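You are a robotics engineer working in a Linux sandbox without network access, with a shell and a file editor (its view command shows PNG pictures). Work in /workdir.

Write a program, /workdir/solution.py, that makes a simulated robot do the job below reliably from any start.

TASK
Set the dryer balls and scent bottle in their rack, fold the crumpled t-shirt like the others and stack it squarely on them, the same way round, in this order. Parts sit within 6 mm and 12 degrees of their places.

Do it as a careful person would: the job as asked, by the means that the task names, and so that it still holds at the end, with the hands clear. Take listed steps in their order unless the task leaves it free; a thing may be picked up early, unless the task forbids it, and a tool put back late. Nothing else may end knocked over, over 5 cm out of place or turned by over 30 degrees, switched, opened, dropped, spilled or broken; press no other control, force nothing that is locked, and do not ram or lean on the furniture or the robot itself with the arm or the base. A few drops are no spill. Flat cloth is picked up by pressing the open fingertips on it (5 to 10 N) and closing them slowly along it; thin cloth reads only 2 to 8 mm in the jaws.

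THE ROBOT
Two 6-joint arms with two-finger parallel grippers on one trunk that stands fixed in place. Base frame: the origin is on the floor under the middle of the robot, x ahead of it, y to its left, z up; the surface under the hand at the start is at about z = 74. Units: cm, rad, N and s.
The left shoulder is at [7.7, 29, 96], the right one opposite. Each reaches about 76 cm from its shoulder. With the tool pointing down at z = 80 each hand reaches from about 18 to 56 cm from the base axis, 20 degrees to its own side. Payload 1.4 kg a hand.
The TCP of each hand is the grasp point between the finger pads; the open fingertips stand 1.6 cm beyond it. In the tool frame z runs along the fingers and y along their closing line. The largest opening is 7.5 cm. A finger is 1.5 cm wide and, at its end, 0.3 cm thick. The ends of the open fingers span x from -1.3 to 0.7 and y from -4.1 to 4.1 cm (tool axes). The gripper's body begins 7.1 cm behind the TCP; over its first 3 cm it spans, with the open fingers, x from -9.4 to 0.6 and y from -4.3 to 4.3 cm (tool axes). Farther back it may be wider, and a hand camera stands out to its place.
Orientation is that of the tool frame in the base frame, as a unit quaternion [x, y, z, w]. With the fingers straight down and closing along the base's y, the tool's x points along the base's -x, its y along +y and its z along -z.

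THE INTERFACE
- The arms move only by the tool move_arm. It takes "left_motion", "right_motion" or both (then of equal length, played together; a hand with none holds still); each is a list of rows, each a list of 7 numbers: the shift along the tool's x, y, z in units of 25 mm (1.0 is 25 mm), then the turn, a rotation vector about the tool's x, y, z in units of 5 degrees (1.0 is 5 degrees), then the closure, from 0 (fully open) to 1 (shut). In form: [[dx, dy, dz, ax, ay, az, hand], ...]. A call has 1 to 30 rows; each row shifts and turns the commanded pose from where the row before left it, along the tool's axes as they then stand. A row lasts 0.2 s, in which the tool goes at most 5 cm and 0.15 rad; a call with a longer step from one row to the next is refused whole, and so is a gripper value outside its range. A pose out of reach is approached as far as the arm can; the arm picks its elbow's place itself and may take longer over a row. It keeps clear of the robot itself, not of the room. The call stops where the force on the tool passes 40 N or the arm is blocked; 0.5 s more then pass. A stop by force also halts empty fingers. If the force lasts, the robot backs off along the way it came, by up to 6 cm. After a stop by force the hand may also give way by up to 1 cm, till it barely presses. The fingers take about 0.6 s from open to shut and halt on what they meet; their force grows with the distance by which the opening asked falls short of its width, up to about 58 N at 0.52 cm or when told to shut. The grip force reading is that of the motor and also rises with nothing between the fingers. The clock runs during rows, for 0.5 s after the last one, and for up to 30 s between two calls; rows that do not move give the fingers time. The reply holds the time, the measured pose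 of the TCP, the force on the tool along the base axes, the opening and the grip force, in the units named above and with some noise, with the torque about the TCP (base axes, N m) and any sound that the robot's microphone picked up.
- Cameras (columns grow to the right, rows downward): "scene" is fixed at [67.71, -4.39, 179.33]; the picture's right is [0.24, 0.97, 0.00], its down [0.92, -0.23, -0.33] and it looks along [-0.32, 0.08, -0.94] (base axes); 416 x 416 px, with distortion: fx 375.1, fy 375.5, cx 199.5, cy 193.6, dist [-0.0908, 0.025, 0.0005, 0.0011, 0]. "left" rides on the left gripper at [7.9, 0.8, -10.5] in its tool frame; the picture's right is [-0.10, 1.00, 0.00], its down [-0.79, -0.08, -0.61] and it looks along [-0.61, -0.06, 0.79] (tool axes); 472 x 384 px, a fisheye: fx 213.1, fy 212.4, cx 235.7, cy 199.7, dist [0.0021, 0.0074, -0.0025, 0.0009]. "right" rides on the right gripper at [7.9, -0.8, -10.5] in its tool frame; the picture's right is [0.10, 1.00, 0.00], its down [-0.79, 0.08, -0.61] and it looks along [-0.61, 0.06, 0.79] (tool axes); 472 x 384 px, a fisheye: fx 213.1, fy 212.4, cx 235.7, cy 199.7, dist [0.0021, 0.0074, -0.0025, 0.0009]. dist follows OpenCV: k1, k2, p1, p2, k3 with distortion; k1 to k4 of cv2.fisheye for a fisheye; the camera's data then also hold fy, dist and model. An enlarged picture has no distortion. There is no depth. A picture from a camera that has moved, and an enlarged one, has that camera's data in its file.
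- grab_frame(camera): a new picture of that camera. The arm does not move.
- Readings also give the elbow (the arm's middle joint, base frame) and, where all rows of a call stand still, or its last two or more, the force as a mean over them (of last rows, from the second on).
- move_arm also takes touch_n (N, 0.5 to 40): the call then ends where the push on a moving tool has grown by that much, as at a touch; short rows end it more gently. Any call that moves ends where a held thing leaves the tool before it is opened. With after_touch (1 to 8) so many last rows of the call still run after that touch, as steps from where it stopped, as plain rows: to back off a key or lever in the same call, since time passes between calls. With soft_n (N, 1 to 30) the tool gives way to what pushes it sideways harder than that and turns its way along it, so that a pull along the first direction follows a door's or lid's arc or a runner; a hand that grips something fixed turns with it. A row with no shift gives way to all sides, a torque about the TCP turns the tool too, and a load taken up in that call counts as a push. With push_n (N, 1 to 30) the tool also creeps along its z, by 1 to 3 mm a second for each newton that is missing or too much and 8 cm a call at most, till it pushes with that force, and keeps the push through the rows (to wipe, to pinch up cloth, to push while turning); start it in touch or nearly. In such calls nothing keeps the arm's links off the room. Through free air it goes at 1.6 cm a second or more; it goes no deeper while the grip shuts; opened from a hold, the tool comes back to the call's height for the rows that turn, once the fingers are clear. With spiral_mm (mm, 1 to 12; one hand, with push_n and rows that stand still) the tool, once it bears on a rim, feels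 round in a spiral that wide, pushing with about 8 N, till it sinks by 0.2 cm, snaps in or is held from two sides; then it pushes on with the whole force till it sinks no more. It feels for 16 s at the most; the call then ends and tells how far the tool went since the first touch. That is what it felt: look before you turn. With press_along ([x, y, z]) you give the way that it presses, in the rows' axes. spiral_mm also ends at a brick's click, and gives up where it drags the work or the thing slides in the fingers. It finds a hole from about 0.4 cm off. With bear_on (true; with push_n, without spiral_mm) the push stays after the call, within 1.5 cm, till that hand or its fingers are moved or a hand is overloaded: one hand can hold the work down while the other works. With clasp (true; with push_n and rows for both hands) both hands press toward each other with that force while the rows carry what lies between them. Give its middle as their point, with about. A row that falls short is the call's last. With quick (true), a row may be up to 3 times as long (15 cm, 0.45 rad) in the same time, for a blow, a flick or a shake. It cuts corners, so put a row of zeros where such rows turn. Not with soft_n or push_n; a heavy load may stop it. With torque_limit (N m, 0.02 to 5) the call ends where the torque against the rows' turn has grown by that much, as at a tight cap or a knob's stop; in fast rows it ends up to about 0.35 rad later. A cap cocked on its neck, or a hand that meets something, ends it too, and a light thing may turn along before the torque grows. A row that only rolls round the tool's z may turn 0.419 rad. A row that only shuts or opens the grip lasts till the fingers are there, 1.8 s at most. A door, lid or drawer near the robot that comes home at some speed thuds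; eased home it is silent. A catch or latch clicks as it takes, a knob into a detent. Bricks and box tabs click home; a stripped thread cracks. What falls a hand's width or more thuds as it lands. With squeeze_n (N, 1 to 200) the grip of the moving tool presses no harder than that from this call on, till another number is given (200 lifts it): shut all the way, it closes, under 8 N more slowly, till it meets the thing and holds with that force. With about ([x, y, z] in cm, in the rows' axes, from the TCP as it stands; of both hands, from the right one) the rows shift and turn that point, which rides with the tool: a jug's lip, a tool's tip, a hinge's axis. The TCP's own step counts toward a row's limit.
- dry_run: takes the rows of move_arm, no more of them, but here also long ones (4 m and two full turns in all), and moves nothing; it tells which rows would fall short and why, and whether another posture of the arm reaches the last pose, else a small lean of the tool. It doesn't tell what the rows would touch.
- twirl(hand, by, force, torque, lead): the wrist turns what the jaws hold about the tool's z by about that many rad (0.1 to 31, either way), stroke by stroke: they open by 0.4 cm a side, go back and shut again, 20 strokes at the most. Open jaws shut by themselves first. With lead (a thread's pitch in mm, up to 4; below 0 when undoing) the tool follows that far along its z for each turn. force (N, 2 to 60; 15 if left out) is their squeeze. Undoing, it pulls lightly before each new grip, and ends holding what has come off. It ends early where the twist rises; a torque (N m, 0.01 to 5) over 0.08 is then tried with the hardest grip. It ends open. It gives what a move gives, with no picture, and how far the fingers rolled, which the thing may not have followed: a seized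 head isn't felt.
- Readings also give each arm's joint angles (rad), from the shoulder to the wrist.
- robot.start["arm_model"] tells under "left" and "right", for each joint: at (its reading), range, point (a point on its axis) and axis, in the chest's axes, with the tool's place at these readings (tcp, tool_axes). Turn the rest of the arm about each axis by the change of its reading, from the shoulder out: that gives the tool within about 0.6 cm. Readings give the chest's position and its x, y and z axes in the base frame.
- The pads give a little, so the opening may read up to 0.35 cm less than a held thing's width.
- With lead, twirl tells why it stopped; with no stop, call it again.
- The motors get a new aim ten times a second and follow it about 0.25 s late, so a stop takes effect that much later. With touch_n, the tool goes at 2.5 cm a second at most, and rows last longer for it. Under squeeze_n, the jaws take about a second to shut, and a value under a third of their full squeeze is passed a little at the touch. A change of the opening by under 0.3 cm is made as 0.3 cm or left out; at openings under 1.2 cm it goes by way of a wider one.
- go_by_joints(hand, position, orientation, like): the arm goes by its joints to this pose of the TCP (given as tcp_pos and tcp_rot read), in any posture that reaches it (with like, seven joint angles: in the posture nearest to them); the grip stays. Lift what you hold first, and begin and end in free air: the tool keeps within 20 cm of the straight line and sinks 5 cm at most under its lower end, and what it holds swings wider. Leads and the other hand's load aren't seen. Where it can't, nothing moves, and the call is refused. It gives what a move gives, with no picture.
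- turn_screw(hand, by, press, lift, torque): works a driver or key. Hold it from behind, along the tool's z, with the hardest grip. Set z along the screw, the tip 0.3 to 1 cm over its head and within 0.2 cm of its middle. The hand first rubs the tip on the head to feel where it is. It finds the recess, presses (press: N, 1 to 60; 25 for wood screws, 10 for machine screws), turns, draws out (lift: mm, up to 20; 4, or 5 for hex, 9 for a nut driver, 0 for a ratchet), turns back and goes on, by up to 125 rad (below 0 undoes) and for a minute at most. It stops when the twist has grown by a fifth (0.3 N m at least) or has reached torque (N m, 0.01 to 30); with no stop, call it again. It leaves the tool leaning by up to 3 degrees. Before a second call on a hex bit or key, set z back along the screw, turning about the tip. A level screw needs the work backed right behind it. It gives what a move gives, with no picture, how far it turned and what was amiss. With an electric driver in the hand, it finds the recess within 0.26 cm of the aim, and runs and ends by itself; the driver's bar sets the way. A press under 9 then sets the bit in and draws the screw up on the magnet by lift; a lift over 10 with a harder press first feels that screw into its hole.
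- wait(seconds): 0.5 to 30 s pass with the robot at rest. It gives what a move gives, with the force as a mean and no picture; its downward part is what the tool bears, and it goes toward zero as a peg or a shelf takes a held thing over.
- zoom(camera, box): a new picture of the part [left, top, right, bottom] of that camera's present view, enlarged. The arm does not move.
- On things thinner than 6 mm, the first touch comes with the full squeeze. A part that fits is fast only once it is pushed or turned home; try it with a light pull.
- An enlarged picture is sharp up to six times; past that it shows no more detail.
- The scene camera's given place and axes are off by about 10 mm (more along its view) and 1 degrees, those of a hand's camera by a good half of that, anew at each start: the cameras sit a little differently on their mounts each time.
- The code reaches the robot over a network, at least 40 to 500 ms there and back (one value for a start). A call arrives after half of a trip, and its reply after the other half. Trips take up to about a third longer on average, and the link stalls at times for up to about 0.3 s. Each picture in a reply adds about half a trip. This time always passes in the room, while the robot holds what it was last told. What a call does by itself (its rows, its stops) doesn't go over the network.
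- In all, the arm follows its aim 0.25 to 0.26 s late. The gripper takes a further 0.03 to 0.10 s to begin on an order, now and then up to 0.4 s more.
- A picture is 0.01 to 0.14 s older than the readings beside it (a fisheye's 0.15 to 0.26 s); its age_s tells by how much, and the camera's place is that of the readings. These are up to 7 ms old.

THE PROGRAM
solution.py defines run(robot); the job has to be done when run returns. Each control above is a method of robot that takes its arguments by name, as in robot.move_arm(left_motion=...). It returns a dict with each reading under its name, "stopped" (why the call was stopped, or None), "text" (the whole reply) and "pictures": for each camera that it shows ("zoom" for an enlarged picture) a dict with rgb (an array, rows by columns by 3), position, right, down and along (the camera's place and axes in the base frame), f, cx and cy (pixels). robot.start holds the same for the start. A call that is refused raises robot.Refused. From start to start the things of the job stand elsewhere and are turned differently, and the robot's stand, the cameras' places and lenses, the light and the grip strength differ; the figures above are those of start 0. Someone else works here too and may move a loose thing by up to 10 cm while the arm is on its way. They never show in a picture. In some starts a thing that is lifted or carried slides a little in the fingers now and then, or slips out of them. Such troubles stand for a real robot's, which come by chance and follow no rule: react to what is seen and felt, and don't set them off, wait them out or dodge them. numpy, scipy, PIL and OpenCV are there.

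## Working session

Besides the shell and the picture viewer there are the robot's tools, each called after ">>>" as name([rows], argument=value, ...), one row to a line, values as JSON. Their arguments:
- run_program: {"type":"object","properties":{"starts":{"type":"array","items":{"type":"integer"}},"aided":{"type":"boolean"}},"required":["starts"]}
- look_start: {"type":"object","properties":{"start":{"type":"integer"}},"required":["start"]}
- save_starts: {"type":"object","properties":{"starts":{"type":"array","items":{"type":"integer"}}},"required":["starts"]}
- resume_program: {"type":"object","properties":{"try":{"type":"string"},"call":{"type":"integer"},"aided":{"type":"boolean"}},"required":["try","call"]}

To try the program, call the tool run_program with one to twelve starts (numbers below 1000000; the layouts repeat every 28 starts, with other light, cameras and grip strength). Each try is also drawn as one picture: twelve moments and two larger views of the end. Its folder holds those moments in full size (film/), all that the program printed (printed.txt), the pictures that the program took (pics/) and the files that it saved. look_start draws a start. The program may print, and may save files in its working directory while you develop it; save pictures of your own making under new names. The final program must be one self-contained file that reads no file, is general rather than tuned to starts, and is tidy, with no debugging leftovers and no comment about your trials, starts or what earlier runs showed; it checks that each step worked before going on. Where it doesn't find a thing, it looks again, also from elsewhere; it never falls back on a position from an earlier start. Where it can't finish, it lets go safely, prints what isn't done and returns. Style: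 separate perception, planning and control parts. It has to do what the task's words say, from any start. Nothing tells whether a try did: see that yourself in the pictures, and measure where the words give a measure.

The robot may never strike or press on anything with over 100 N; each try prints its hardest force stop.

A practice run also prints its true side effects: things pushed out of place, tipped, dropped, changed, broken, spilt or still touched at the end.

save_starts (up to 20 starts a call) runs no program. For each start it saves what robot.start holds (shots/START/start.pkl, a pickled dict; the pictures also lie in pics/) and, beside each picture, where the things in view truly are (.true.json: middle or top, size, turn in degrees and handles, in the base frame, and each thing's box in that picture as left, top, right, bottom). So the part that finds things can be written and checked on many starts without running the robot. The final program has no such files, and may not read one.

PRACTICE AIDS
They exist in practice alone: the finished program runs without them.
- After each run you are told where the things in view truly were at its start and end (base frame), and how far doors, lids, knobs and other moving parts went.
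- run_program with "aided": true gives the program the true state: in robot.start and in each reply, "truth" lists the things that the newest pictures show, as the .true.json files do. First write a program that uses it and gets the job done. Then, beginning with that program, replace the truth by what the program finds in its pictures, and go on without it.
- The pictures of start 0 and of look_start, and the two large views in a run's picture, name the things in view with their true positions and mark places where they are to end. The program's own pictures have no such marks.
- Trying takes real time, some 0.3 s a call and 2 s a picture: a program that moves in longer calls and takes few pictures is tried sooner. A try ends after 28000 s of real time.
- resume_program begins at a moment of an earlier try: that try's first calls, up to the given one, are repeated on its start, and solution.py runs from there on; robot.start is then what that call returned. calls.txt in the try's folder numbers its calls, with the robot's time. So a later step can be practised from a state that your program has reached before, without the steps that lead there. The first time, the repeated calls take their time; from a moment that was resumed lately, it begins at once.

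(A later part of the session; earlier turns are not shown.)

```bash
cd /workdir; cat src/g_job.py
```

```text
# ----------------------------------------------------------------------------------------------
# The job
# ----------------------------------------------------------------------------------------------

HOVER = 7.0
BALL_FORCE, BOTTLE_FORCE, LIGHT_FORCE = 20.0, 50.0, 8.0


class Workplace:
    """The robot, and what is known about the things on its table."""

    def __init__(self, robot):
        self.arms = Arms(robot)
        self.eyes = Eyes(robot, self.arms)
        self.table = self.rack = self.bottle = self.pile = None
        self.balls, self.filled, self.bottle_seated = [], np.zeros(len(SEATS), bool), False
        self.cloth, self.false_bottles, self.false_balls = np.zeros((0, 2)), [], []

    def window(self):
        """Middle and half size of the table's top."""
        near, far, right, left = self.table
        return np.array([near + far, right + left]) / 2, np.array([far - near, left - right]) / 2 + 2

    def views(self):
        """Views of the table: first from the scene camera, then from the hands, from one place after the other."""
        self.arms.park()
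        yield self.eyes.scene()
        middle = min(self.window()[0][0], 50.0)
        for y in (25.0, 0.0, -25.0, -50.0):
            yield self.eyes.zoom(np.array([middle, y]), 32.0)
        for hand, sides in (("right", (-50.0, -15.0, -70.0)), ("left", (10.0, 40.0))):
            for y in sides:
                self.arms.travel({hand: lookout(hand, (middle, y, TABLE_Z), 25.0)})
                yield self.eyes.hand(hand)
            self.arms.park()

    def find_table_and_rack(self):
        """Finds both, and tunes the scene camera to the left arm by a close look at the rack."""
        self.arms.park()
        self.table = find_table(self.eyes.scene())
        for view in self.views():
            rack, match = find_rack(view, *self.window(), range(0, 360, 3), 0.3)
            view = self.eyes.zoom(rack.origin, 20.0)
            rack, match = find_rack(view, rack.origin, 8.0, range(0, 360, 2))
            log('rack', rack.origin, rack.heading, match)  #D
            if match < 0.28:
                continue
            middle, turn, _ = fit_edges(view, rack_edges(view, rack, filled_seats(view, rack)), at(rack.origin, RACK_Z),
                                        (0.8, 0.8, 2.0, 0.01, 0.01, 0.03), 0.3)
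            rack = Frame(rack.origin, rack.heading + angle_of(turn[:, 0]))
            self.arms.park(["right"])
            self.arms.travel({"left": lookout("left", at(rack.origin, RACK_Z))})
            view = self.eyes.hand("left")
            close, _ = find_rack(view, rack.origin, 6.0, rack.heading + np.arange(-8, 9, 2))
            guesses = [Frame(origin, rack.heading) for origin in (close.origin, rack.origin)]
            seen, turn, match = max((fit_rack(view, guess, filled_seats(view, guess), (0.0, 0.0)) for guess in guesses), key=last)
            way = (seen - view.tool.pos) @ turn
            log('rack close', view.tool.pos + way, '%.2f' % match, 'scene', middle, tr('rack', view.tool.pos + way))  #D
            if match > 0.5:
                self.rack = Frame(view.tool.pos + way, rack.heading)
                self.eyes.offset += at(self.rack.origin, RACK_Z) - middle
                self.arms.park()
                self.table = find_table(self.eyes.scene())
                return
        raise Trouble("the rack was not found")

    def look_at_rack(self):
        """Finds the rack anew, with the arms out of the way. Gives the view."""
        self.arms.park()
        view = self.eyes.zoom(self.rack.origin, 27.0)
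        self.rack, _ = find_rack(view, self.rack.origin, 13.0, self.rack.heading + np.arange(-60, 61, 1.5))
        self.filled = filled_seats(view, self.rack)
        return view

    def look_for_balls(self):
        self.balls = []
        for view in self.views():
            if not self.balls:
                plan = Plan(view, *self.window(), TABLE_Z + 2, 0.5)
                self.cloth = plan.xy[::3, ::3][cloth_mask(plan)[::3, ::3]] if not view.fisheye else self.cloth
            known = [*at(np.reshape(self.balls, (-1, 2)), BALL_Z), *at(self.rack.world(SEATS[self.filled]), SEATED_BALL_Z)]
            self.balls += [ball for ball in find_balls(view, self.table, *self.window())
                           if all(view.miss(at(ball, BALL_Z), other) > (4.5 if view.fisheye else 3.3) for other in known)
                           and sum(length(ball - other) < 2.0 for other in self.false_balls) < 3]
            if len(self.balls) + self.filled.sum() >= len(SEATS):
                return

    def look_for_bottle(self):
        def free(xy):
            clear = on_table(self.table, xy, -1.0) & (xy[..., 1] < self.table.left - 2) & (self.rack.distance(xy, RACK_SIZE) > 0.5)
            for ball in self.balls:
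                clear &= length(xy - ball) > 3.0
            return clear

        self.bottle = None
        for view in self.views():
            found = []
            for foot, _ in find_bottle(view, *self.window(), free):
                close = view if view.fisheye else self.eyes.zoom(foot, 8.0)
                for place, likeness in find_bottle(close, foot, 3.0, free)[:1]:
                    doubt = 0.25 * sum(length(place - other) < 2.0 for other in self.false_bottles)
                    found.append((likeness + last(fit_bottle(close, place, 0.25)) - doubt, place))
            log('bottle candidates', [(round(m, 2), p[:2].round().tolist()) for m, p in sorted(found, key=first)[::-1][:2]])  #D
            if found and max(found, key=first)[0] > 0.95:
                self.bottle = max(found, key=first)[1]
                return

    def look_at_pile(self, distance=20.0):
        """Finds the pile from above, in the readings of the right arm. Gives whether it is there."""
        self.arms.park(["left"])
        self.arms.travel({"right": lookout("right", at(self.pile.origin, PILE_Z), distance)})
        view = self.eyes.hand("right")
        pile, likeness = find_duck(view, self.pile.origin, 14.0, PILE_Z)
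        if likeness < 0.6:
            return False
        for _ in range(2):
            middle, turn, match = fit_pile(view, pile, (0.0, 0.0), (1.5, 1.5, 1.0, 0.07, 0.07, 0.1))
            pile = Frame(middle, pile.heading + angle_of(turn[:, 0]))
        self.pile = Frame(view.tool.pos + (middle - view.tool.pos) @ turn, pile.heading)
        log('pile', self.pile.origin, '%.1f match %.2f %.2f' % (self.pile.heading, likeness, match), tp(self.pile))  #D
        return match > 0.7

    def find_pile(self):
        for view in self.views():
            middle, half = self.window()
            self.pile, likeness = find_duck(view, middle - (0.0, 15.0), half + (0.0, 15.0), PILE_Z)
            if likeness > 0.7 and self.look_at_pile():
                return
        raise Trouble("the pile of folded shirts was not found")

    def look_at_shirt(self):
        """The shirt's silhouette, with the arms out of the way."""
        best = None
        for view in self.views():
            shirt = find_shirt(view, *self.window(), self.pile)
            if shirt and not view.fisheye:
                reach = length(shirt.rim - shirt.centre).max() + 3.0
                shirt = find_shirt(self.eyes.zoom(shirt.centre, reach), shirt.centre, reach + 3.0, self.pile)
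            if shirt and shirt.whole:
                return shirt
            best = max(best, shirt, key=lambda found: found.area if found else 0.0)
        if best is None:
            raise Trouble("the shirt was not found")
        return best

    def obstacles(self, but=None):
        """All that stands on the table, but for the thing at one place."""
        top = np.moveaxis(np.mgrid[-5.6:5.7:1.6, -11.2:11.3:1.6], 0, -1)
        things = [posts(self.balls, BALL_Z + BALL_RADIUS, BALL_RADIUS),
                  posts(self.rack.world(SEATS[self.filled]), SEATED_BALL_Z + BALL_RADIUS, BALL_RADIUS)]
        if self.bottle is not None:
            things.append(posts(self.bottle[:2], self.bottle[2] + BOTTLE_HEIGHT + 0.5, BOTTLE_RADIUS + 0.6))
        things = np.vstack(things)
        if but is not None:
            things = things[length(things[:, :2] - but[:2]) > 1.0]
        if self.pile is not None:
            things = np.vstack([things, posts(self.pile.world(spaced(FOLDED_OUTLINE, 1.6)[0] * 0.9), PILE_Z, 1.0)])
        return np.vstack([things, posts(self.rack.world(top), RACK_Z - 0.8, 1.0), posts(self.cloth, TABLE_Z + 3.5, 0.6)])


class Racking:
    """Sets the balls and the bottle in the rack."""

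    def __init__(self, place):
        self.place, self.arms, self.eyes = place, place.arms, place.eyes
        self.tilts, self.residuals, self.failed = {}, [], []
        self.held_foot, self.held_up, self.bottle_on_rack = None, None, False

    def run(self):
        """Gives what is left undone."""
        place, failures = self.place, {"ball": 0, "bottle": 0}
        for _ in range(14):
            place.look_at_rack()
            place.look_for_balls()
            if not self.bottle_on_rack and failures["bottle"] < 5:
                place.look_for_bottle()
            log('survey', np.array(place.table), 'balls', len(place.balls), place.filled * 1, place.bottle)  #D
            steps = [("ball", seat, SEATS[seat]) for seat in np.flatnonzero(~place.filled)] * (failures["ball"] < 9)
            steps += [("bottle", None, SOCKET)] * (place.bottle is not None and not place.bottle_seated and failures["bottle"] < 5)
            steps = [step for step in steps if place.balls or step[0] == "bottle"]
            if not steps:
                break
            steps.sort(key=lambda step: (failures[step[0]] // 2, step[0] == "ball", -stretch("left", place.rack.world(step[2]))))
            for kind, seat, _ in steps:
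                try:
                    if kind == "bottle":
                        self.seat_bottle()
                    elif place.balls:
                        self.seat_ball(seat)
                except Trouble as trouble:
                    print(f"Racking a {kind}: {trouble}.")
                    failures[kind] += 1
                    self.put_down_all()
                    break
        if self.residuals:
            self.eyes.offset[:2] += np.median(self.residuals, axis=0)
        empty = int((~place.filled).sum())
        return [f"{empty} of the balls not in the rack"] * (empty > 0) + ["the bottle not in the rack"] * (not place.bottle_seated)

    def put_down_all(self):
        """Sets down whatever a hand still holds, on a free spot."""
        for hand in SIDE:
            if self.arms.closure[hand] == 1 and self.arms.opening(hand) > 1.0:
                self.set_aside(hand)
            elif self.arms.closure[hand] > 0:
                self.arms.shift({hand: (0, 0, max(0.0, SAFE_Z - self.arms.aim[hand].pos[2]))})
                self.arms.set_opening([hand], FULL_OPENING)

    def set_aside(self, hand):
        """Sets the held ball or bottle down where both hands reach it. Gives that spot."""
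        obstacles, options = self.place.obstacles(), []
        for spot in relay_spots(self.place.table, obstacles)[::3]:
            if self.arms.opening(hand) > 3.5:
                grip = best_grip(hand, at(spot, BALL_Z + 0.3), BALL_HOLD, 6.4, obstacles)
            else:
                grip = best_grip(hand, at(spot, TABLE_Z + BOTTLE_WAIST), BOTTLE_HOLD, 4.0, obstacles, [self.tilts[hand]])
            options += [(grip.score - 0.01 * len(options), grip.pose, spot)] if grip else []
        if not options:
            raise Trouble("there is no free spot on the table")
        _, pose, spot = max(options, key=first)
        self.set_down(hand, pose)
        return spot

    def set_down(self, hand, pose):
        self.arms.travel({hand: raised(pose, 3.0)})
        self.arms.settle({hand: pose.pos + (0, 0, 3.0)}, 0.6, 1)
        self.arms.shift({hand: (0, 0, -3.4 if self.arms.opening(hand) > 3.5 else -4.6)}, 1.0)
        self.let_go(hand)

    def let_go(self, hand):
        self.arms.set_opening([hand], self.arms.opening(hand) + 0.7)
        self.arms.set_opening([hand], min(self.arms.opening(hand) + 1.2, 6.4))
        self.arms.shift({hand: (0, 0, HOVER)})
        self.arms.closure[hand] = 0.0

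    def check_hold(self, hand, width):
        if abs(self.arms.opening(hand) - width) > 0.6:
            raise Trouble(f"nothing is held: the {hand} hand reads {self.arms.opening(hand)} cm")

    def sight_hole(self, hand, spot):
        """The hand's view, where it shows a hole of the rack, and the turn that levels it. Follows a rack that has moved."""
        for last_look in (False, True):
            view = self.eyes.hand(hand)
            free = view.screens
            view.screens = free + [(view.tool.pos, view.opening / 2 + 0.6)]
            hole, turn, match = fit_rack(view, self.place.rack, self.place.filled, spot)
            view.screens = free
            if match < .6: log('   rack match %.2f' % match)  #D
            if match > (0.4 if last_look else 0.5):
                return view, hole, turn
            if not last_look:
                pose, before = self.arms.aim[hand], self.place.rack.world(spot)
                self.place.look_at_rack()
                self.arms.travel({hand: shifted(raised(pose, 1.5), at(self.place.rack.world(spot) - before, 0.0))})
        raise Trouble("the rack is not seen from the hand")

    # The balls

    def choose_ball(self):
        """The hand and the ball that are easiest, the left hand being the one that reaches the rack."""
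        options = []
        for hand, (index, ball) in itertools.product(SIDE, enumerate(self.place.balls)):
            grip = best_grip(hand, at(ball, BALL_Z), BALL_HOLD, FULL_OPENING, self.place.obstacles(ball), failed=self.failed)
            if grip:
                doubt = sum(length(ball - other) < 2.0 for other in self.place.false_balls) + (not on_table(self.place.table, ball))
                options.append((grip.score - 0.55 * (hand == "right") - doubt, hand, index, grip))
        if not options:
            raise Trouble("no ball is in reach")
        return max(options, key=first)[1:]

    def take_ball(self, hand, index, grip):
        place, arms = self.place, self.arms
        expected, leeway = place.balls.pop(index), 3.3 + 1.2 * min(len(self.failed), 2)
        self.failed.append(grip.pose)
        arms.park([OTHER[hand]])
        arms.travel({hand: raised(grip.pose, HOVER)})
        view = self.eyes.hand(hand)
        near = [ball for ball in find_balls(view, place.table, expected, 7.0) if length(ball - expected) < leeway]
        centre, match = fit_ball(view, at(min(near, key=lambda ball: length(ball - expected), default=expected), BALL_Z))
        log('ball', hand, expected, 'tilt', grip.tilt, 'score %.1f' % grip.score, 'seen', centre - at(expected, BALL_Z), '%.2f' % match, len(near), tr('dryer', centre))  #D
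        seated = (length(place.rack.world(SEATS[place.filled]) - centre[:2]) < 2.2).any()
        if match < (0.28 if near else 0.6) or length(centre[:2] - expected) > leeway or seated:
            place.false_balls += [expected] * int(not near or seated)
            raise Trouble("the ball is not where it was")
        self.residuals.append(centre[:2] - expected)
        target = centre - arms.pose(hand).rot @ BALL_HOLD
        arms.shift({hand: target + 4.0 * UP - arms.pose(hand).pos})
        arms.settle({hand: target + 4.0 * UP}, 0.4, 2, (1, 1, 0))
        centre, match = fit_ball(self.eyes.hand(hand), centre)
        if match < .7 or length(centre - arms.pose(hand).rot @ BALL_HOLD - target) > .8: log('   again', centre - arms.pose(hand).rot @ BALL_HOLD - target, '%.2f' % match)  #D
        if match < 0.25:
            raise Trouble("the ball has gone")
        target = centre - arms.pose(hand).rot @ BALL_HOLD
        arms.settle({hand: target}, 0.45, 1, (1, 1, 0))
        arms.shift({hand: target - arms.pose(hand).pos}, 2.0)
        arms.settle({hand: target}, 0.6, 2, (0, 0, 1))
        arms.shut([hand], BALL_FORCE)
        self.check_hold(hand, 2 * BALL_RADIUS - 0.25)
        self.failed.pop()

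    def seat_ball(self, seat):
        place, arms = self.place, self.arms
        hand, index, grip = self.choose_ball()
        if hand == "right":
            self.take_ball(hand, index, grip)
            spot = self.set_aside(hand)
            place.balls.append(spot)
            hand, index = "left", -1
            grip = best_grip(hand, at(spot, BALL_Z), BALL_HOLD, FULL_OPENING, place.obstacles(spot))
        put = best_grip(hand, at(place.rack.world(SEATS[seat]), SEATED_BALL_Z + 0.3), BALL_HOLD, 6.4, place.obstacles())
        if put is None or grip is None:
            raise Trouble("the seat is out of reach")
        self.take_ball(hand, index, grip)
        arms.travel({hand: raised(put.pose, 5.5)})
        self.check_hold(hand, 2 * BALL_RADIUS - 0.25)
        view, hole, turn = self.sight_hole(hand, SEATS[seat])
        way = (hole - view.tool.pos - view.tool.rot @ BALL_HOLD) @ turn
        target = view.tool.pos + way + (SEATED_BALL_Z - RACK_Z + 0.3) * UP
        arms.shift({hand: target + (0, 0, 2.5) - arms.pose(hand).pos})
        arms.settle({hand: target}, 0.4, 2, (1, 1, 0))
        arms.shift({hand: target - arms.pose(hand).pos}, 1.5)
        if arms.load(hand) < 3.0:
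            arms.settle({hand: target + 0.4 * UP}, 0.6, 1, (0, 0, 1))
        log('   seat', seat, 'tilt', put.tilt, 'score %.1f' % put.score, 'err', arms.pose(hand).pos - target, 'vs plan', target - put.pose.pos)  #D
        self.check_hold(hand, 2 * BALL_RADIUS - 0.25)
        self.let_go(hand)
        place.filled[seat] = True

    # The bottle

    def take_bottle(self, hand, grip):
        place, arms = self.place, self.arms
        self.failed.append(grip.pose)
        arms.park([OTHER[hand]])
        arms.travel({hand: raised(grip.pose, HOVER)})
        view = self.eyes.hand(hand)
        guesses = [foot for foot, _ in find_bottle(view, place.bottle, 4.0)[:2]] + [place.bottle]
        foot, up, match = max((fit_bottle(view, guess, 0.7) for guess in guesses), key=last)
        log('bottle', hand, place.bottle, 'tilt', grip.tilt, 'score %.1f' % grip.score, 'seen', foot - place.bottle, '%.2f' % match, tr('bottle', foot))  #D
        if match < 0.65:
            place.false_bottles.append(place.bottle)
            self.bottle_on_rack = False
            raise Trouble("the bottle is not where it was")
        self.tilts[hand] = grip.tilt
        self.grasp_bottle(hand, foot, up, (4.5, 0.0))
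        self.failed.pop()

    def grasp_bottle(self, hand, foot, up, heights):
        """Comes down on the bottle by these heights over the grip, looking at it from each, and shuts."""
        arms = self.arms
        self.place.bottle, self.bottle_on_rack, arms.closure[hand] = None, False, 0.2
        for height in heights:
            target = foot + BOTTLE_WAIST * up + height * UP - arms.pose(hand).rot @ BOTTLE_HOLD
            arms.shift({hand: target - arms.pose(hand).pos}, 2.0)
            arms.settle({hand: target}, 0.35, 2)
            foot, up, match = fit_bottle(self.eyes.hand(hand), foot, 0.5, up)
            if match < .8: log('   again', foot + (0, 0, BOTTLE_WAIST + height) - arms.pose(hand).rot @ BOTTLE_HOLD - arms.pose(hand).pos, '%.2f' % match)  #D
            if match < 0.6:
                raise Trouble("the bottle has gone")
        tool = arms.pose(hand)
        arms.shut([hand], BOTTLE_FORCE)
        self.check_hold(hand, 2 * BOTTLE_RADIUS - 0.1)
        self.held_foot, self.held_up = (foot - tool.pos) @ tool.rot * (1, 0, 1), up @ tool.rot * (1, 0, 1)
        self.held_up /= length(self.held_up)

    def way_to_socket(self, in_air=False):
        """The true way from the held bottle's foot to the socket's mouth, and the bottle's axis; it may have slid."""
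        self.check_hold("left", 2 * BOTTLE_RADIUS - 0.1)
        view, hole, turn = self.sight_hole("left", SOCKET)
        tool = view.tool
        foot, up = tool.pos + tool.rot @ self.held_foot, tool.rot @ self.held_up
        fits = [fit_bottle(view, foot, spread, up, sway) for spread, sway in ((0.3, 0.04), (0.6, 0.15))]
        slid = last(fits[1]) > last(fits[0]) + 0.1
        if last(fits[int(slid)]) > 0.6:
            foot, up, _ = fits[int(slid)]
        log('   way', (hole - foot) @ turn, 'slid', (foot - view.tool.pos) @ view.tool.rot - self.held_foot, 'up', up @ turn, '%.2f %.2f' % (fits[0][2], fits[1][2]), tb())  #D
        if in_air and slid:
            self.held_foot, self.held_up = (foot - tool.pos) @ tool.rot, up @ tool.rot
        return (hole - foot) @ turn, up @ turn

    def camera_side(self):
        return -at(unit(yaw_and_lean(self.arms.aim["left"].rot)[0]), 0.0)

    def slanted(self, up, slant):
        """The hand's pose that turns the held bottle about its foot, till it leans to the camera by the angle slant."""
        aim, back = self.arms.aim["left"], self.camera_side()
        turn = turn_about(np.cross(UP, back) * np.clip(math.radians(slant) - math.asin(up @ back), -0.4, 0.4))
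        foot = aim.pos + aim.rot @ self.held_foot
        return Pose(foot + turn @ (aim.pos - foot), turn @ aim.rot)

    def right_bottle(self, up):
        """Sets the bottle upright in its socket, pressing it down. Where the wrist cannot turn so, it turns in a light grip."""
        arms, back = self.arms, self.camera_side()
        slack = (arms.aim["left"].pos - arms.pose("left").pos) @ back
        pose = shifted(self.slanted(up, 0), -0.6 * slack * back - 0.8 * UP * (arms.load("left") < 8.0))
        if not reachable("left", pose, 0.03):
            arms.shut(["left"], LIGHT_FORCE)
            pose = Pose(pose.pos, arms.aim["left"].rot)
            log('   light grip')  #D
        arms.move({"left": [pose]}, 1.0)

    def seat_bottle(self):
        """Takes the bottle to its socket, by way of a better spot on the table if the hand would have to lean much."""
        place, arms = self.place, self.arms
        socket, obstacles = at(place.rack.world(SOCKET), RACK_Z - SOCKET_DEPTH), place.obstacles(place.bottle)
        direct = bottle_grips("left", place.bottle, socket, obstacles, self.failed, BOTTLE_SLANT)
        alone = best_grip("left", socket + BOTTLE_WAIST * UP, BOTTLE_HOLD, 4.0, obstacles, np.add(TILTS, BOTTLE_SLANT))
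        if alone is None:
            raise Trouble("the bottle's socket is out of reach")
        if direct is None or direct[0] < alone.score - 0.1:
            relays = []
            for spot in at(relay_spots(place.table, obstacles)[::5], TABLE_Z):
                onward = bottle_grips("left", spot, socket, obstacles, self.failed, BOTTLE_SLANT)
                for hand in SIDE:
                    there = bottle_grips(hand, place.bottle, spot, obstacles, self.failed)
                    if there and onward:
                        relays.append((min(there[0], onward[0]), hand, there, onward, spot))
                if relays and max(relays, key=first)[0] > alone.score - 0.1:
                    break
            if relays and (direct is None or max(relays, key=first)[0] > direct[0] + 0.2):
                _, hand, (_, take, put), direct, spot = max(relays, key=first)
                self.take_bottle(hand, take)
                self.set_down(hand, put.pose)
                place.bottle = spot
        if direct is None:
            raise Trouble("the bottle is out of reach")
        self.take_bottle("left", direct[1])
        arms.travel({"left": raised(direct[2].pose, SOCKET_DEPTH + 4.0)})
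        log('   socket tilt', direct[2].tilt, 'score %.1f' % direct[2].score, 'foot', self.held_foot)  #D
        self.insert_bottle()
        for _ in range(3):
            self.let_go("left")
            foot, up = self.inspect_socket()
            if place.bottle_seated or not self.bottle_on_rack:
                break
            self.grasp_bottle("left", foot, up, (0.0,))
            self.right_bottle(self.way_to_socket()[1])
        else:
            self.insert_bottle()
            self.let_go("left")
            self.inspect_socket()
        if not place.bottle_seated:
            raise Trouble("the bottle does not stand in its socket")

    def inspect_socket(self):
        """Tells from above whether the bottle stands right in its socket, wrong, or not there. Gives its foot and axis."""
        place = self.place
        view, hole, turn = self.sight_hole("left", SOCKET)
        fits = [fit_bottle(view, hole - depth * turn[:, 2], spread, turn[:, 2], sway)
                for depth, spread, sway in ((SOCKET_DEPTH, 0.15, 0.05), (0.8, 0.4, 0.2))]
        foot, up, match = fits[int(last(fits[1]) > last(fits[0]) + 0.12)]
        top = (foot + BOTTLE_HEIGHT * up - hole) @ turn
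        log('   socket: top', top, up @ turn, '%.2f %.2f' % (fits[0][2], fits[1][2]), tb())  #D
        self.bottle_on_rack = match > 0.55
        place.bottle_seated = self.bottle_on_rack and length(top[:2]) < 1.1 and top[2] < BOTTLE_HEIGHT - 0.5
        place.bottle = at(place.rack.world(SOCKET), RACK_Z - SOCKET_DEPTH) if self.bottle_on_rack else None
        pose = self.arms.aim["left"]
        offset = cap_offset(place.look_at_rack(), place.rack, place.filled) if place.bottle_seated else None
        log('   cap offset', offset, tb())  #D
        if offset is None or length(offset) < 0.95:
            return foot, up
        place.bottle_seated = False
        self.arms.travel({"left": pose})
        view, hole, turn = self.sight_hole("left", SOCKET)
        up = at(offset, (CAP_FOOT + BOTTLE_HEIGHT) / 2)
        return fit_bottle(view, hole - SOCKET_DEPTH * turn[:, 2], 0.2, turn @ up / length(up))[:2]

    def insert_bottle(self):
        """Dips the low edge of the slanted bottle into the socket and draws it down the wall, which centres it."""
        arms, back = self.arms, self.camera_side()
        for aside in (0.0, 0.0, 0.3, -0.3):
            arms.shift({"left": max(0.0, RACK_Z + BOTTLE_WAIST + 4.0 - arms.aim["left"].pos[2]) * UP})
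            way, up = self.way_to_socket(in_air=True)
            arms.move({"left": [shifted(self.slanted(up, BOTTLE_SLANT), way + 2.6 * UP - 0.8 * back)]}, 1.5)
            mouth = self.way_to_socket(in_air=True)[0] + arms.pose("left").pos
            arms.settle({"left": mouth + 1.1 * UP - 0.5 * back + aside * np.cross(UP, back)}, 0.15, 4, (1, 1, 0.6))
            arms.shift({"left": (mouth[2] - 0.9 - arms.pose("left").pos[2]) * UP}, 0.5)
            touch = arms.pose("left").pos[2]
            log('   down', arms.pose("left").pos - mouth, arms.reading['left_ft_force'])  #D
            for _ in range(6):
                moved = arms.pose("left").pos - mouth
                if touch - arms.pose("left").pos[2] > 0.65 or moved[2] < -1.5 or moved @ back > 0.7:
                    break
                arms.shift({"left": 0.7 * back - 0.45 * UP * (arms.load("left") < 7.0)}, 0.35)
            log('   swept', _, arms.pose("left").pos - mouth, arms.reading['left_ft_force'])  #D
            way, up = self.way_to_socket()
            height = arms.pose("left").pos[2]
            if np.average((way[2], mouth[2] - height, touch - height + 0.3), weights=(1, 1, 2)) > 0.65:
                self.right_bottle(up)
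                return
        arms.shift({"left": 5.0 * UP})
        raise Trouble("the bottle does not go into its socket")
```

```bash
cd /workdir; cat src/h_fold.py
```

```text
CLOTH_FORCE, CLOTH_THICKNESS = 40.0, 0.1
HEM_FOLD, SLEEVE_FOLD = 9.5, 10.2
HEAP_AREA, HEAP_DIRECTIONS = 450.0, (125.0, 192.0)


class ClothHands:
    """Pinches cloth that the scene camera has shown, carries it and lets it go."""

    def __init__(self, place):
        self.place, self.arms, self.eyes = place, place.arms, place.eyes
        self.offsets, self.held, self.caution = {hand: [] for hand in SIDE}, {}, 1.2

    def offset(self, hand, point):
        """By how much the arm's readings differ from the scene camera's view near a point, as learned at the pinches."""
        known = self.offsets[hand] + [(point + (60.0, 0.0, 0.0), np.zeros(3))]
        weights = [0.7 ** (len(known) - k) / (length((point - spot)[:2]) + 2.0) ** 3 for k, (spot, _) in enumerate(known)]
        return np.average([offset for _, offset in known], axis=0, weights=weights)

    def plan(self, options, waypoints):
        """The score and the pinches of the best carry that the robot allows."""
        for score, pinches, paths in plan_carries(options, waypoints):
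            if len(pinches) == 1 or self.arms.keep_apart(paths, self.caution):
                return score, pinches
        return -math.inf, None

    def sight(self, hand, shirt, spot):
        """Where a spot of the shirt lies in the arm's readings, told by the shirt's rim in the picture from above."""
        view, guess = self.eyes.hand(hand), self.offset(hand, spot) * (1, 1, 0)
        rim = shirt.rim[length(shirt.rim - spot[:2]) < 18.0]
        seen, turn, match = register(view, at(rim, CLOTH_Z) + guess, shirt.outward(rim), spot + guess,
                                     np.array([1.3, 1.3, 0.8, 0.06, 0.06, 0.05]), 0.5)
        tip = view.tool.pos + view.tool.rot @ FINGERTIP
        log('   sight', hand, spot[:2], 'guess', guess, 'offset', tip + (seen - tip) @ turn - spot, '%.2f' % match)  #D
        if match < 0.55:
            raise Trouble("the shirt does not lie where it did")
        return tip + (seen - tip) @ turn

    def miss(self, hand, shirt, pinch):
        """The way along the table from the fingertips, which bear on it, to the spot that they are to pinch."""
        view = self.eyes.hand(hand)
        tip = view.tool.pos + view.tool.rot @ fingertip(pinch.pose.rot)
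        distances = length(shirt.rim - pinch.spot[:2])
        rim = shirt.rim[distances < distances.min() + 5.0]
        seen, _, match = register(view, tip + at(rim - pinch.spot[:2], 0.3), shirt.outward(rim), tip,
                                  np.array([0.9, 0.9, 0.15, 0.04, 0.04, 0.05]), 1.0)
        log('   miss', hand, seen - tip, '%.2f' % match, 'z %.1f' % tip[2])  #D
        return (seen - tip) * (1, 1, 0) * (match > 0.5)

    def tip(self, hand, pinch):
        pose = self.arms.pose(hand)
        return pose.pos + pose.rot @ fingertip(pinch.pose.rot)

    def touch(self, shirt, pinches, aims):
        """Brings the fingertips down on their spots. Mends the aims, which are in the arms' readings, where they miss."""
        arms, hands = self.arms, list(aims)
        for last_try in (False, False, True):
            above = {hand: arms.pose(hand).pos - self.tip(hand, pinches[hand]) + aims[hand] + 2.0 * UP for hand in hands}
            arms.shift({hand: above[hand] - arms.pose(hand).pos for hand in hands})
            arms.settle(above, 0.35, 2, (1, 1, 0))
            arms.press(hands, 2.0)
            for hand in hands[:]:
                miss, tip, spot = self.miss(hand, shirt, pinches[hand]), self.tip(hand, pinches[hand]), pinches[hand].spot
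                self.offsets[hand].append((spot, tip + miss - 0.4 * UP - spot))
                aims[hand] = at(aims[hand] + miss, tip[2])
                if length(miss) < 0.8 or last_try:
                    hands.remove(hand)
            if not hands:
                return
            self.hover(hands)

    def hover(self, hands):
        self.arms.shift({hand: (4.3 + self.arms.lag(hand)) * UP for hand in hands})

    def pinch(self, shirt, pinches, opening=3.5):
        arms = self.arms
        if not pinches:
            raise Trouble("the hands cannot reach the shirt")
        arms.park([hand for hand in SIDE if hand not in pinches])
        arms.plan_opening(pinches, opening)
        log('  pinch', {h: (p.spot[:2], int(p.yaw), p.tilt, round(float(p.score), 1)) for h, p in pinches.items()})  #D
        arms.travel({hand: shifted(pinch.pose, self.offset(hand, pinch.spot) + 4.0 * UP) for hand, pinch in pinches.items()})
        aims = {hand: self.sight(hand, shirt, pinch.spot) for hand, pinch in pinches.items()}
        self.held = dict(pinches)
        for wider in (0.5, 1.2, None):
            self.touch(shirt, pinches, aims)
            arms.shut(aims, CLOTH_FORCE)
            log('   shut', [arms.opening(h) for h in aims])  #D
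            aims = {hand: aim for hand, aim in aims.items() if arms.opening(hand) < CLOTH_THICKNESS}
            if not aims or not wider:
                break
            self.hover(aims)
            arms.set_opening(aims, opening + wider)
        self.check()

    def check(self):
        for hand in self.held:
            if self.arms.opening(hand) < CLOTH_THICKNESS:
                raise Trouble(f"the {hand} hand holds no cloth")

    def carry(self, waypoints, step=3.0, settle=False):
        paths = {}
        for hand, pinch in self.held.items():
            ahead = [Waypoint(point + self.offset(hand, point), turn, lean) for point, turn, lean in waypoints[hand]]
            paths[hand] = follow(hand, pinch, ahead, NEEDED_EASINGS)[0]
            if paths[hand] is None:
                raise Trouble(f"the {hand} arm cannot carry the shirt there")
        self.arms.move(paths, step)
        if settle:
            self.arms.settle({hand: path[-1].pos for hand, path in paths.items()}, 0.45, 1, (1, 1, 0))
        log('   carried', {h: (self.arms.pose(h).pos - p[-1].pos, self.arms.opening(h)) for h, p in paths.items()})  #D
        self.check()

    def release(self, onward=(0.0, 0.0), opening=2.7):
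        """Lets go and rises; moving onward meanwhile lays the pinched edge down."""
        hands, self.held = list(self.held), {}
        if hands:
            self.arms.set_opening(hands, opening)
            self.arms.shift({hand: at(onward, 5.0) for hand in hands})

    def put_down(self, spot):
        """Ends a carry that went wrong: brings the cloth down near a free spot if it hangs high, and lets go."""
        if self.arms.unsure == set(SIDE):
            self.caution = min(self.caution + 1.0, 3.2)
        middle = np.mean([self.arms.aim[hand].pos for hand in self.held] or [np.zeros(3)], axis=0)
        try:
            if middle[2] > 90.0:
                self.arms.shift({hand: at(spot, 85.0) - middle for hand in self.held})
        except Trouble as trouble:
            print(f"Putting the shirt down: {trouble}.")
        try:
            self.release()
        except Trouble as trouble:
            print(f"Letting the shirt go: {trouble}.")


class Folding:
    """Spreads the shirt, folds it and stacks it on the pile."""

    def __init__(self, place):
        self.place, self.arms, self.eyes, self.hands = place, place.arms, place.eyes, ClothHands(place)
        self.site = self.frame = None
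        self.chance = np.random.default_rng(0)

    def run(self):
        place = self.place
        place.cloth = np.zeros((0, 2))
        place.find_pile()
        self.site = Site(place.table, place.rack, place.pile, self.eyes.scene())
        self.spread()
        self.fold_sides()
        self.attempt("Folding the shirt in half", self.fold_in_half)
        self.attempt("Stacking the shirt", self.stack)
        return []

    def recover(self, name, trouble):
        print(f"{name}: {trouble}.")
        self.hands.put_down(self.site.for_shaking[0].world((-14.0, 0.0)))

    def attempt(self, name, step, *arguments):
        for _ in range(3):
            try:
                return step(*arguments)
            except Trouble as trouble:
                self.recover(name, trouble)
        raise Trouble(name.lower() + " did not work")

    def edge_options(self, hand, shirt, near, inside, slack=20):
        """The pinches that take the shirt's rim near a place, so far inside it."""
        rim = shirt.nearest(near)
        outward = shirt.outward(rim)
        return pinch_options(hand, at(rim - inside * outward, TABLE_Z), angle_of(outward), slack, self.place.obstacles())

    # Spreading

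    def spread(self):
        """Lays the shirt out flat and face down, with the collar toward the robot."""
        doubt = 0.0
        for count in range(16):
            mark('spread', self)  #D
            try:
                shirt = self.place.look_at_shirt()
                collar, misfit = find_collar(shirt)
                log('shirt', shirt.centre, 'area %.0f collar' % shirt.area, collar.origin, '%.0f %.2f' % (collar.heading, misfit), shirt.face_up, ts())  #D
                known = misfit + doubt < 0.36 and shirt.area > 700.0
                if known and not shirt.face_up and abs(wrap(collar.heading)) < 60:
                    self.frame = body_frame(shirt, collar)
                    if lies_flat(shirt, self.frame):
                        return
                doubt += 0.07
                if not (known and self.lay_by_shoulders(shirt, collar)):
                    doubt = 0.0
                    self.shake_out(shirt, count < 2 and shirt.area < HEAP_AREA)
            except Trouble as trouble:
                self.recover("Spreading the shirt", trouble)
        raise Trouble("the shirt could not be spread out")

    def plan_lay(self, options, goals, lay, width=None):
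        """The pinches and the goal of the first lay that the arms can make."""
        if all(options.values()):
            start, apart = bar_frame({hand: options[hand][0].spot for hand in SIDE})
            for goal in goals * int(abs(wrap(start.heading)) < 115):
                stations = hoist_stations(start, goal, lay) + lay_stations(goal, lay)
                widths = [apart] * len(HOIST) + [max(apart, width or apart)] * len(lay)
                waypoints = {hand: [bar_waypoints([station], wide, start.heading)[hand][0] for station, wide in zip(stations, widths)]
                             for hand in SIDE}
                pinches = self.hands.plan(options, waypoints)[1]
                if pinches:
                    return pinches, goal
        return None, None

    def corner_pairs(self, shirt, heaped):
        """Pairs of corners for the left and the right hand: those that jut out farthest in two directions on the near side."""
        corners, pairs = shirt.corners(), []
        middles, spreads = self.chance.uniform((140.0, 25.0), (220.0, 90.0), (16, 2)).T
        for directions in [HEAP_DIRECTIONS] * int(heaped) + list(zip(middles - spreads, middles + spreads)):
            pair = [int((corners @ unit(direction)).argmax()) for direction in directions]
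            if pair not in pairs and 9.0 < length(corners[pair[0]] - corners[pair[1]]) < 42.0:
                pairs.append(pair)
                yield corners[pair]

    def shake_out(self, shirt, heaped):
        """Lifts the shirt by two corners, draws them apart and lays it down away from the robot."""
        hands, pinches = self.hands, None
        for pair in self.corner_pairs(shirt, heaped):
            options = {hand: self.edge_options(hand, shirt, corner, 0.9, 50) for hand, corner in zip(SIDE, pair)}
            pinches, goal = self.plan_lay(options, self.site.for_shaking[:2], LAY_AWAY, SHAKE_WIDTH)
            if pinches:
                break
        hands.pinch(shirt, pinches, 3.0)
        start, width = bar_frame({hand: pinch.spot for hand, pinch in pinches.items()})
        hoist = hoist_stations(start, goal, LAY_AWAY)
        hands.carry(bar_waypoints(hoist, width, start.heading), 4.0)
        while width < SHAKE_WIDTH:
            before, step = self.span(), min(7.0, SHAKE_WIDTH - width)
            hands.carry(bar_waypoints(hoist[-1:], width + step, start.heading))
            if self.span() - before < step - 2.2:
                width = self.span() - 1.0
                log('   taut at', width)  #D
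                break
            width += step
        hands.carry(bar_waypoints(lay_stations(goal, LAY_AWAY), width, start.heading), 4.0)
        hands.release(opening=3.0)

    def span(self):
        return length(self.arms.pose("left").pos - self.arms.pose("right").pos)

    def lay_by_shoulders(self, shirt, collar):
        """Lifts the shirt by its shoulders and lays it down toward the robot, which leaves it face down.

        Gives whether the arms can do so."""
        hands, face = self.hands, -1.0 if shirt.face_up else 1.0
        options = {hand: self.edge_options(hand, shirt, collar.world((3.4, face * side * SHOULDER_GRIP)), 0.5, 30)
                   for hand, side in SIDE.items()}
        pinches, goal = self.plan_lay(options, self.site.for_folding, LAY_TOWARD)
        if pinches is None:
            return False
        hands.pinch(shirt, pinches)
        start, width = bar_frame({hand: pinch.spot for hand, pinch in pinches.items()})
        hands.carry(bar_waypoints(hoist_stations(start, goal, LAY_TOWARD), width + 0.3, start.heading), 4.0)
        hands.carry(bar_waypoints(lay_stations(goal, LAY_TOWARD), width + 0.3, start.heading))
        hands.release(-3.0 * unit(goal.heading), 3.0)
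        return True

    # Folding

    def fold_flap(self, shirt, grip, crease, lift, drop):
        """Turns the cloth at a place over the line that lies by crease to the left of the shirt's axis."""
        frame, plans, side = self.frame, [], np.sign(crease)
        start, end = frame.world(grip), frame.world((grip[0], 2 * crease - grip[1]))
        waypoints = flap_waypoints(start, end, lift, drop)
        for hand in SIDE:
            options = pinch_options(hand, at(start, TABLE_Z), frame.heading + 90 * side, 30, self.place.obstacles())
            plans.append(self.hands.plan({hand: options}, {hand: waypoints}))
        pinches = max(plans, key=first)[1]
        self.hands.pinch(shirt, pinches)
        self.hands.carry({hand: waypoints for hand in pinches}, 2.0, settle=True)
        self.hands.release(-1.0 * side * frame.axes[1])

    def look(self):
        shirt = self.place.look_at_shirt()
        log('strip', *np.array([shirt.sides(self.frame, a) for a in (4, 8, 12, 17, 22, 28, 34, 39)]).T, ts())  #D
        return shirt

    def fold_hem_corner(self, side):
        shirt = self.look()
        ahead = shirt.end(self.frame, side * 12.0) - 3.0
        self.fold_flap(shirt, (ahead, shirt.sides(self.frame, ahead)[int(side > 0)] - side), side * HEM_FOLD, 4.5, 1.2)

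    def fold_sleeve(self, side):
        shirt = self.look()
        rim = self.frame.local(shirt.rim)
        outermost = rim[side * rim[:, 1] > (side * rim[:, 1]).max() - 1.0].mean(axis=0)
        self.fold_flap(shirt, outermost - (0.0, 0.6 * side), side * SLEEVE_FOLD, 7.0, 1.5)

    def fold_sides(self):
        mark('sides', self)  #D
        for step, side in itertools.product((self.fold_hem_corner, self.fold_sleeve), (1, -1)):
            self.attempt("Folding a side in", step, side)

    def fold_in_half(self):
        mark('half', self)  #D
        hands, shirt = self.hands, self.look()
        collar, misfit = find_collar(shirt, 8.0)
        frame = body_frame(shirt, collar)
        log('   collar', self.frame.local(collar.origin), '%.2f %.1f' % (misfit, frame.heading - self.frame.heading))  #D
        lift = [(2.3, 79.0, 0.0), (0.5, 86.0, 0.3), (-0.5, 93.0, 0.3)]
        spots = {hand: at(frame.world((0.5 - shirt.end(Frame(frame.origin, frame.heading + 180), -side * NECK_GRIP), side * NECK_GRIP)),
                          TABLE_Z) for hand, side in SIDE.items()}
        options = {hand: pinch_options(hand, spots[hand], frame.heading + 180 - 10 * side, 10, self.place.obstacles())
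                   for hand, side in SIDE.items()}
        hands.pinch(shirt, hands.plan(options, neck_waypoints(frame, lift + half_fold_stations(29.0)))[1])
        hands.carry(neck_waypoints(frame, lift))
        raised_shirt = find_shirt(self.eyes.zoom(frame.world((22.0, 0.0)), 24.0), frame.world((22.0, 0.0)), 26.0, self.place.pile)
        hem = np.array([raised_shirt.end(frame, across) for across in (-6.0, 0.0, 6.0)])
        log('   hem', hem, raised_shirt.sides(frame, hem.min() - 2), ts())  #D
        hands.carry(neck_waypoints(frame, half_fold_stations(hem.mean() - 0.3)), settle=True)
        hands.release(2.0 * unit(frame.heading), 2.3)
        self.frame = Frame(frame.world((hem.mean() - 9.0, 0.0)), frame.heading)

    # Stacking

    def stack(self):
        mark('stack', self)  #D
        place, hands = self.place, self.hands
        place.look_at_pile(14.0)
        shirt = place.look_at_shirt()
        package, misses = snap_frame(shirt, Frame(shirt.centre, self.frame.heading), spaced(FOLDED_OUTLINE, 1.0)[0])
        log('package', package.origin, '%.1f' % package.heading, 'miss %.1f %.1f' % (misses.mean(), misses.max()), package.local(shirt.rim).min(0), package.local(shirt.rim).max(0), ts())  #D
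        waypoints = {"right": square_drag(package, place.pile)}
        options = pinch_options("right", at(package.world(CORNER_GRIP), TABLE_Z), package.heading + angle_of(CORNER_GRIP), 10,
                                place.obstacles())
        hands.pinch(shirt, hands.plan({"right": options}, waypoints)[1], 4.5)
        hands.offsets["right"].append((at(place.pile.origin, TABLE_Z), np.zeros(3)))
        hands.carry(waypoints, settle=True)
        self.arms.shift({"right": -1.0 * UP})
        hands.release(opening=3.7)
        mark('stacked', self)  #D
        self.arms.travel({"right": lookout("right", at(place.pile.origin, PILE_Z), 20.0)})
        self.eyes.hand("right")
        log('end', ts(), te())  #D
        self.arms.park()
```

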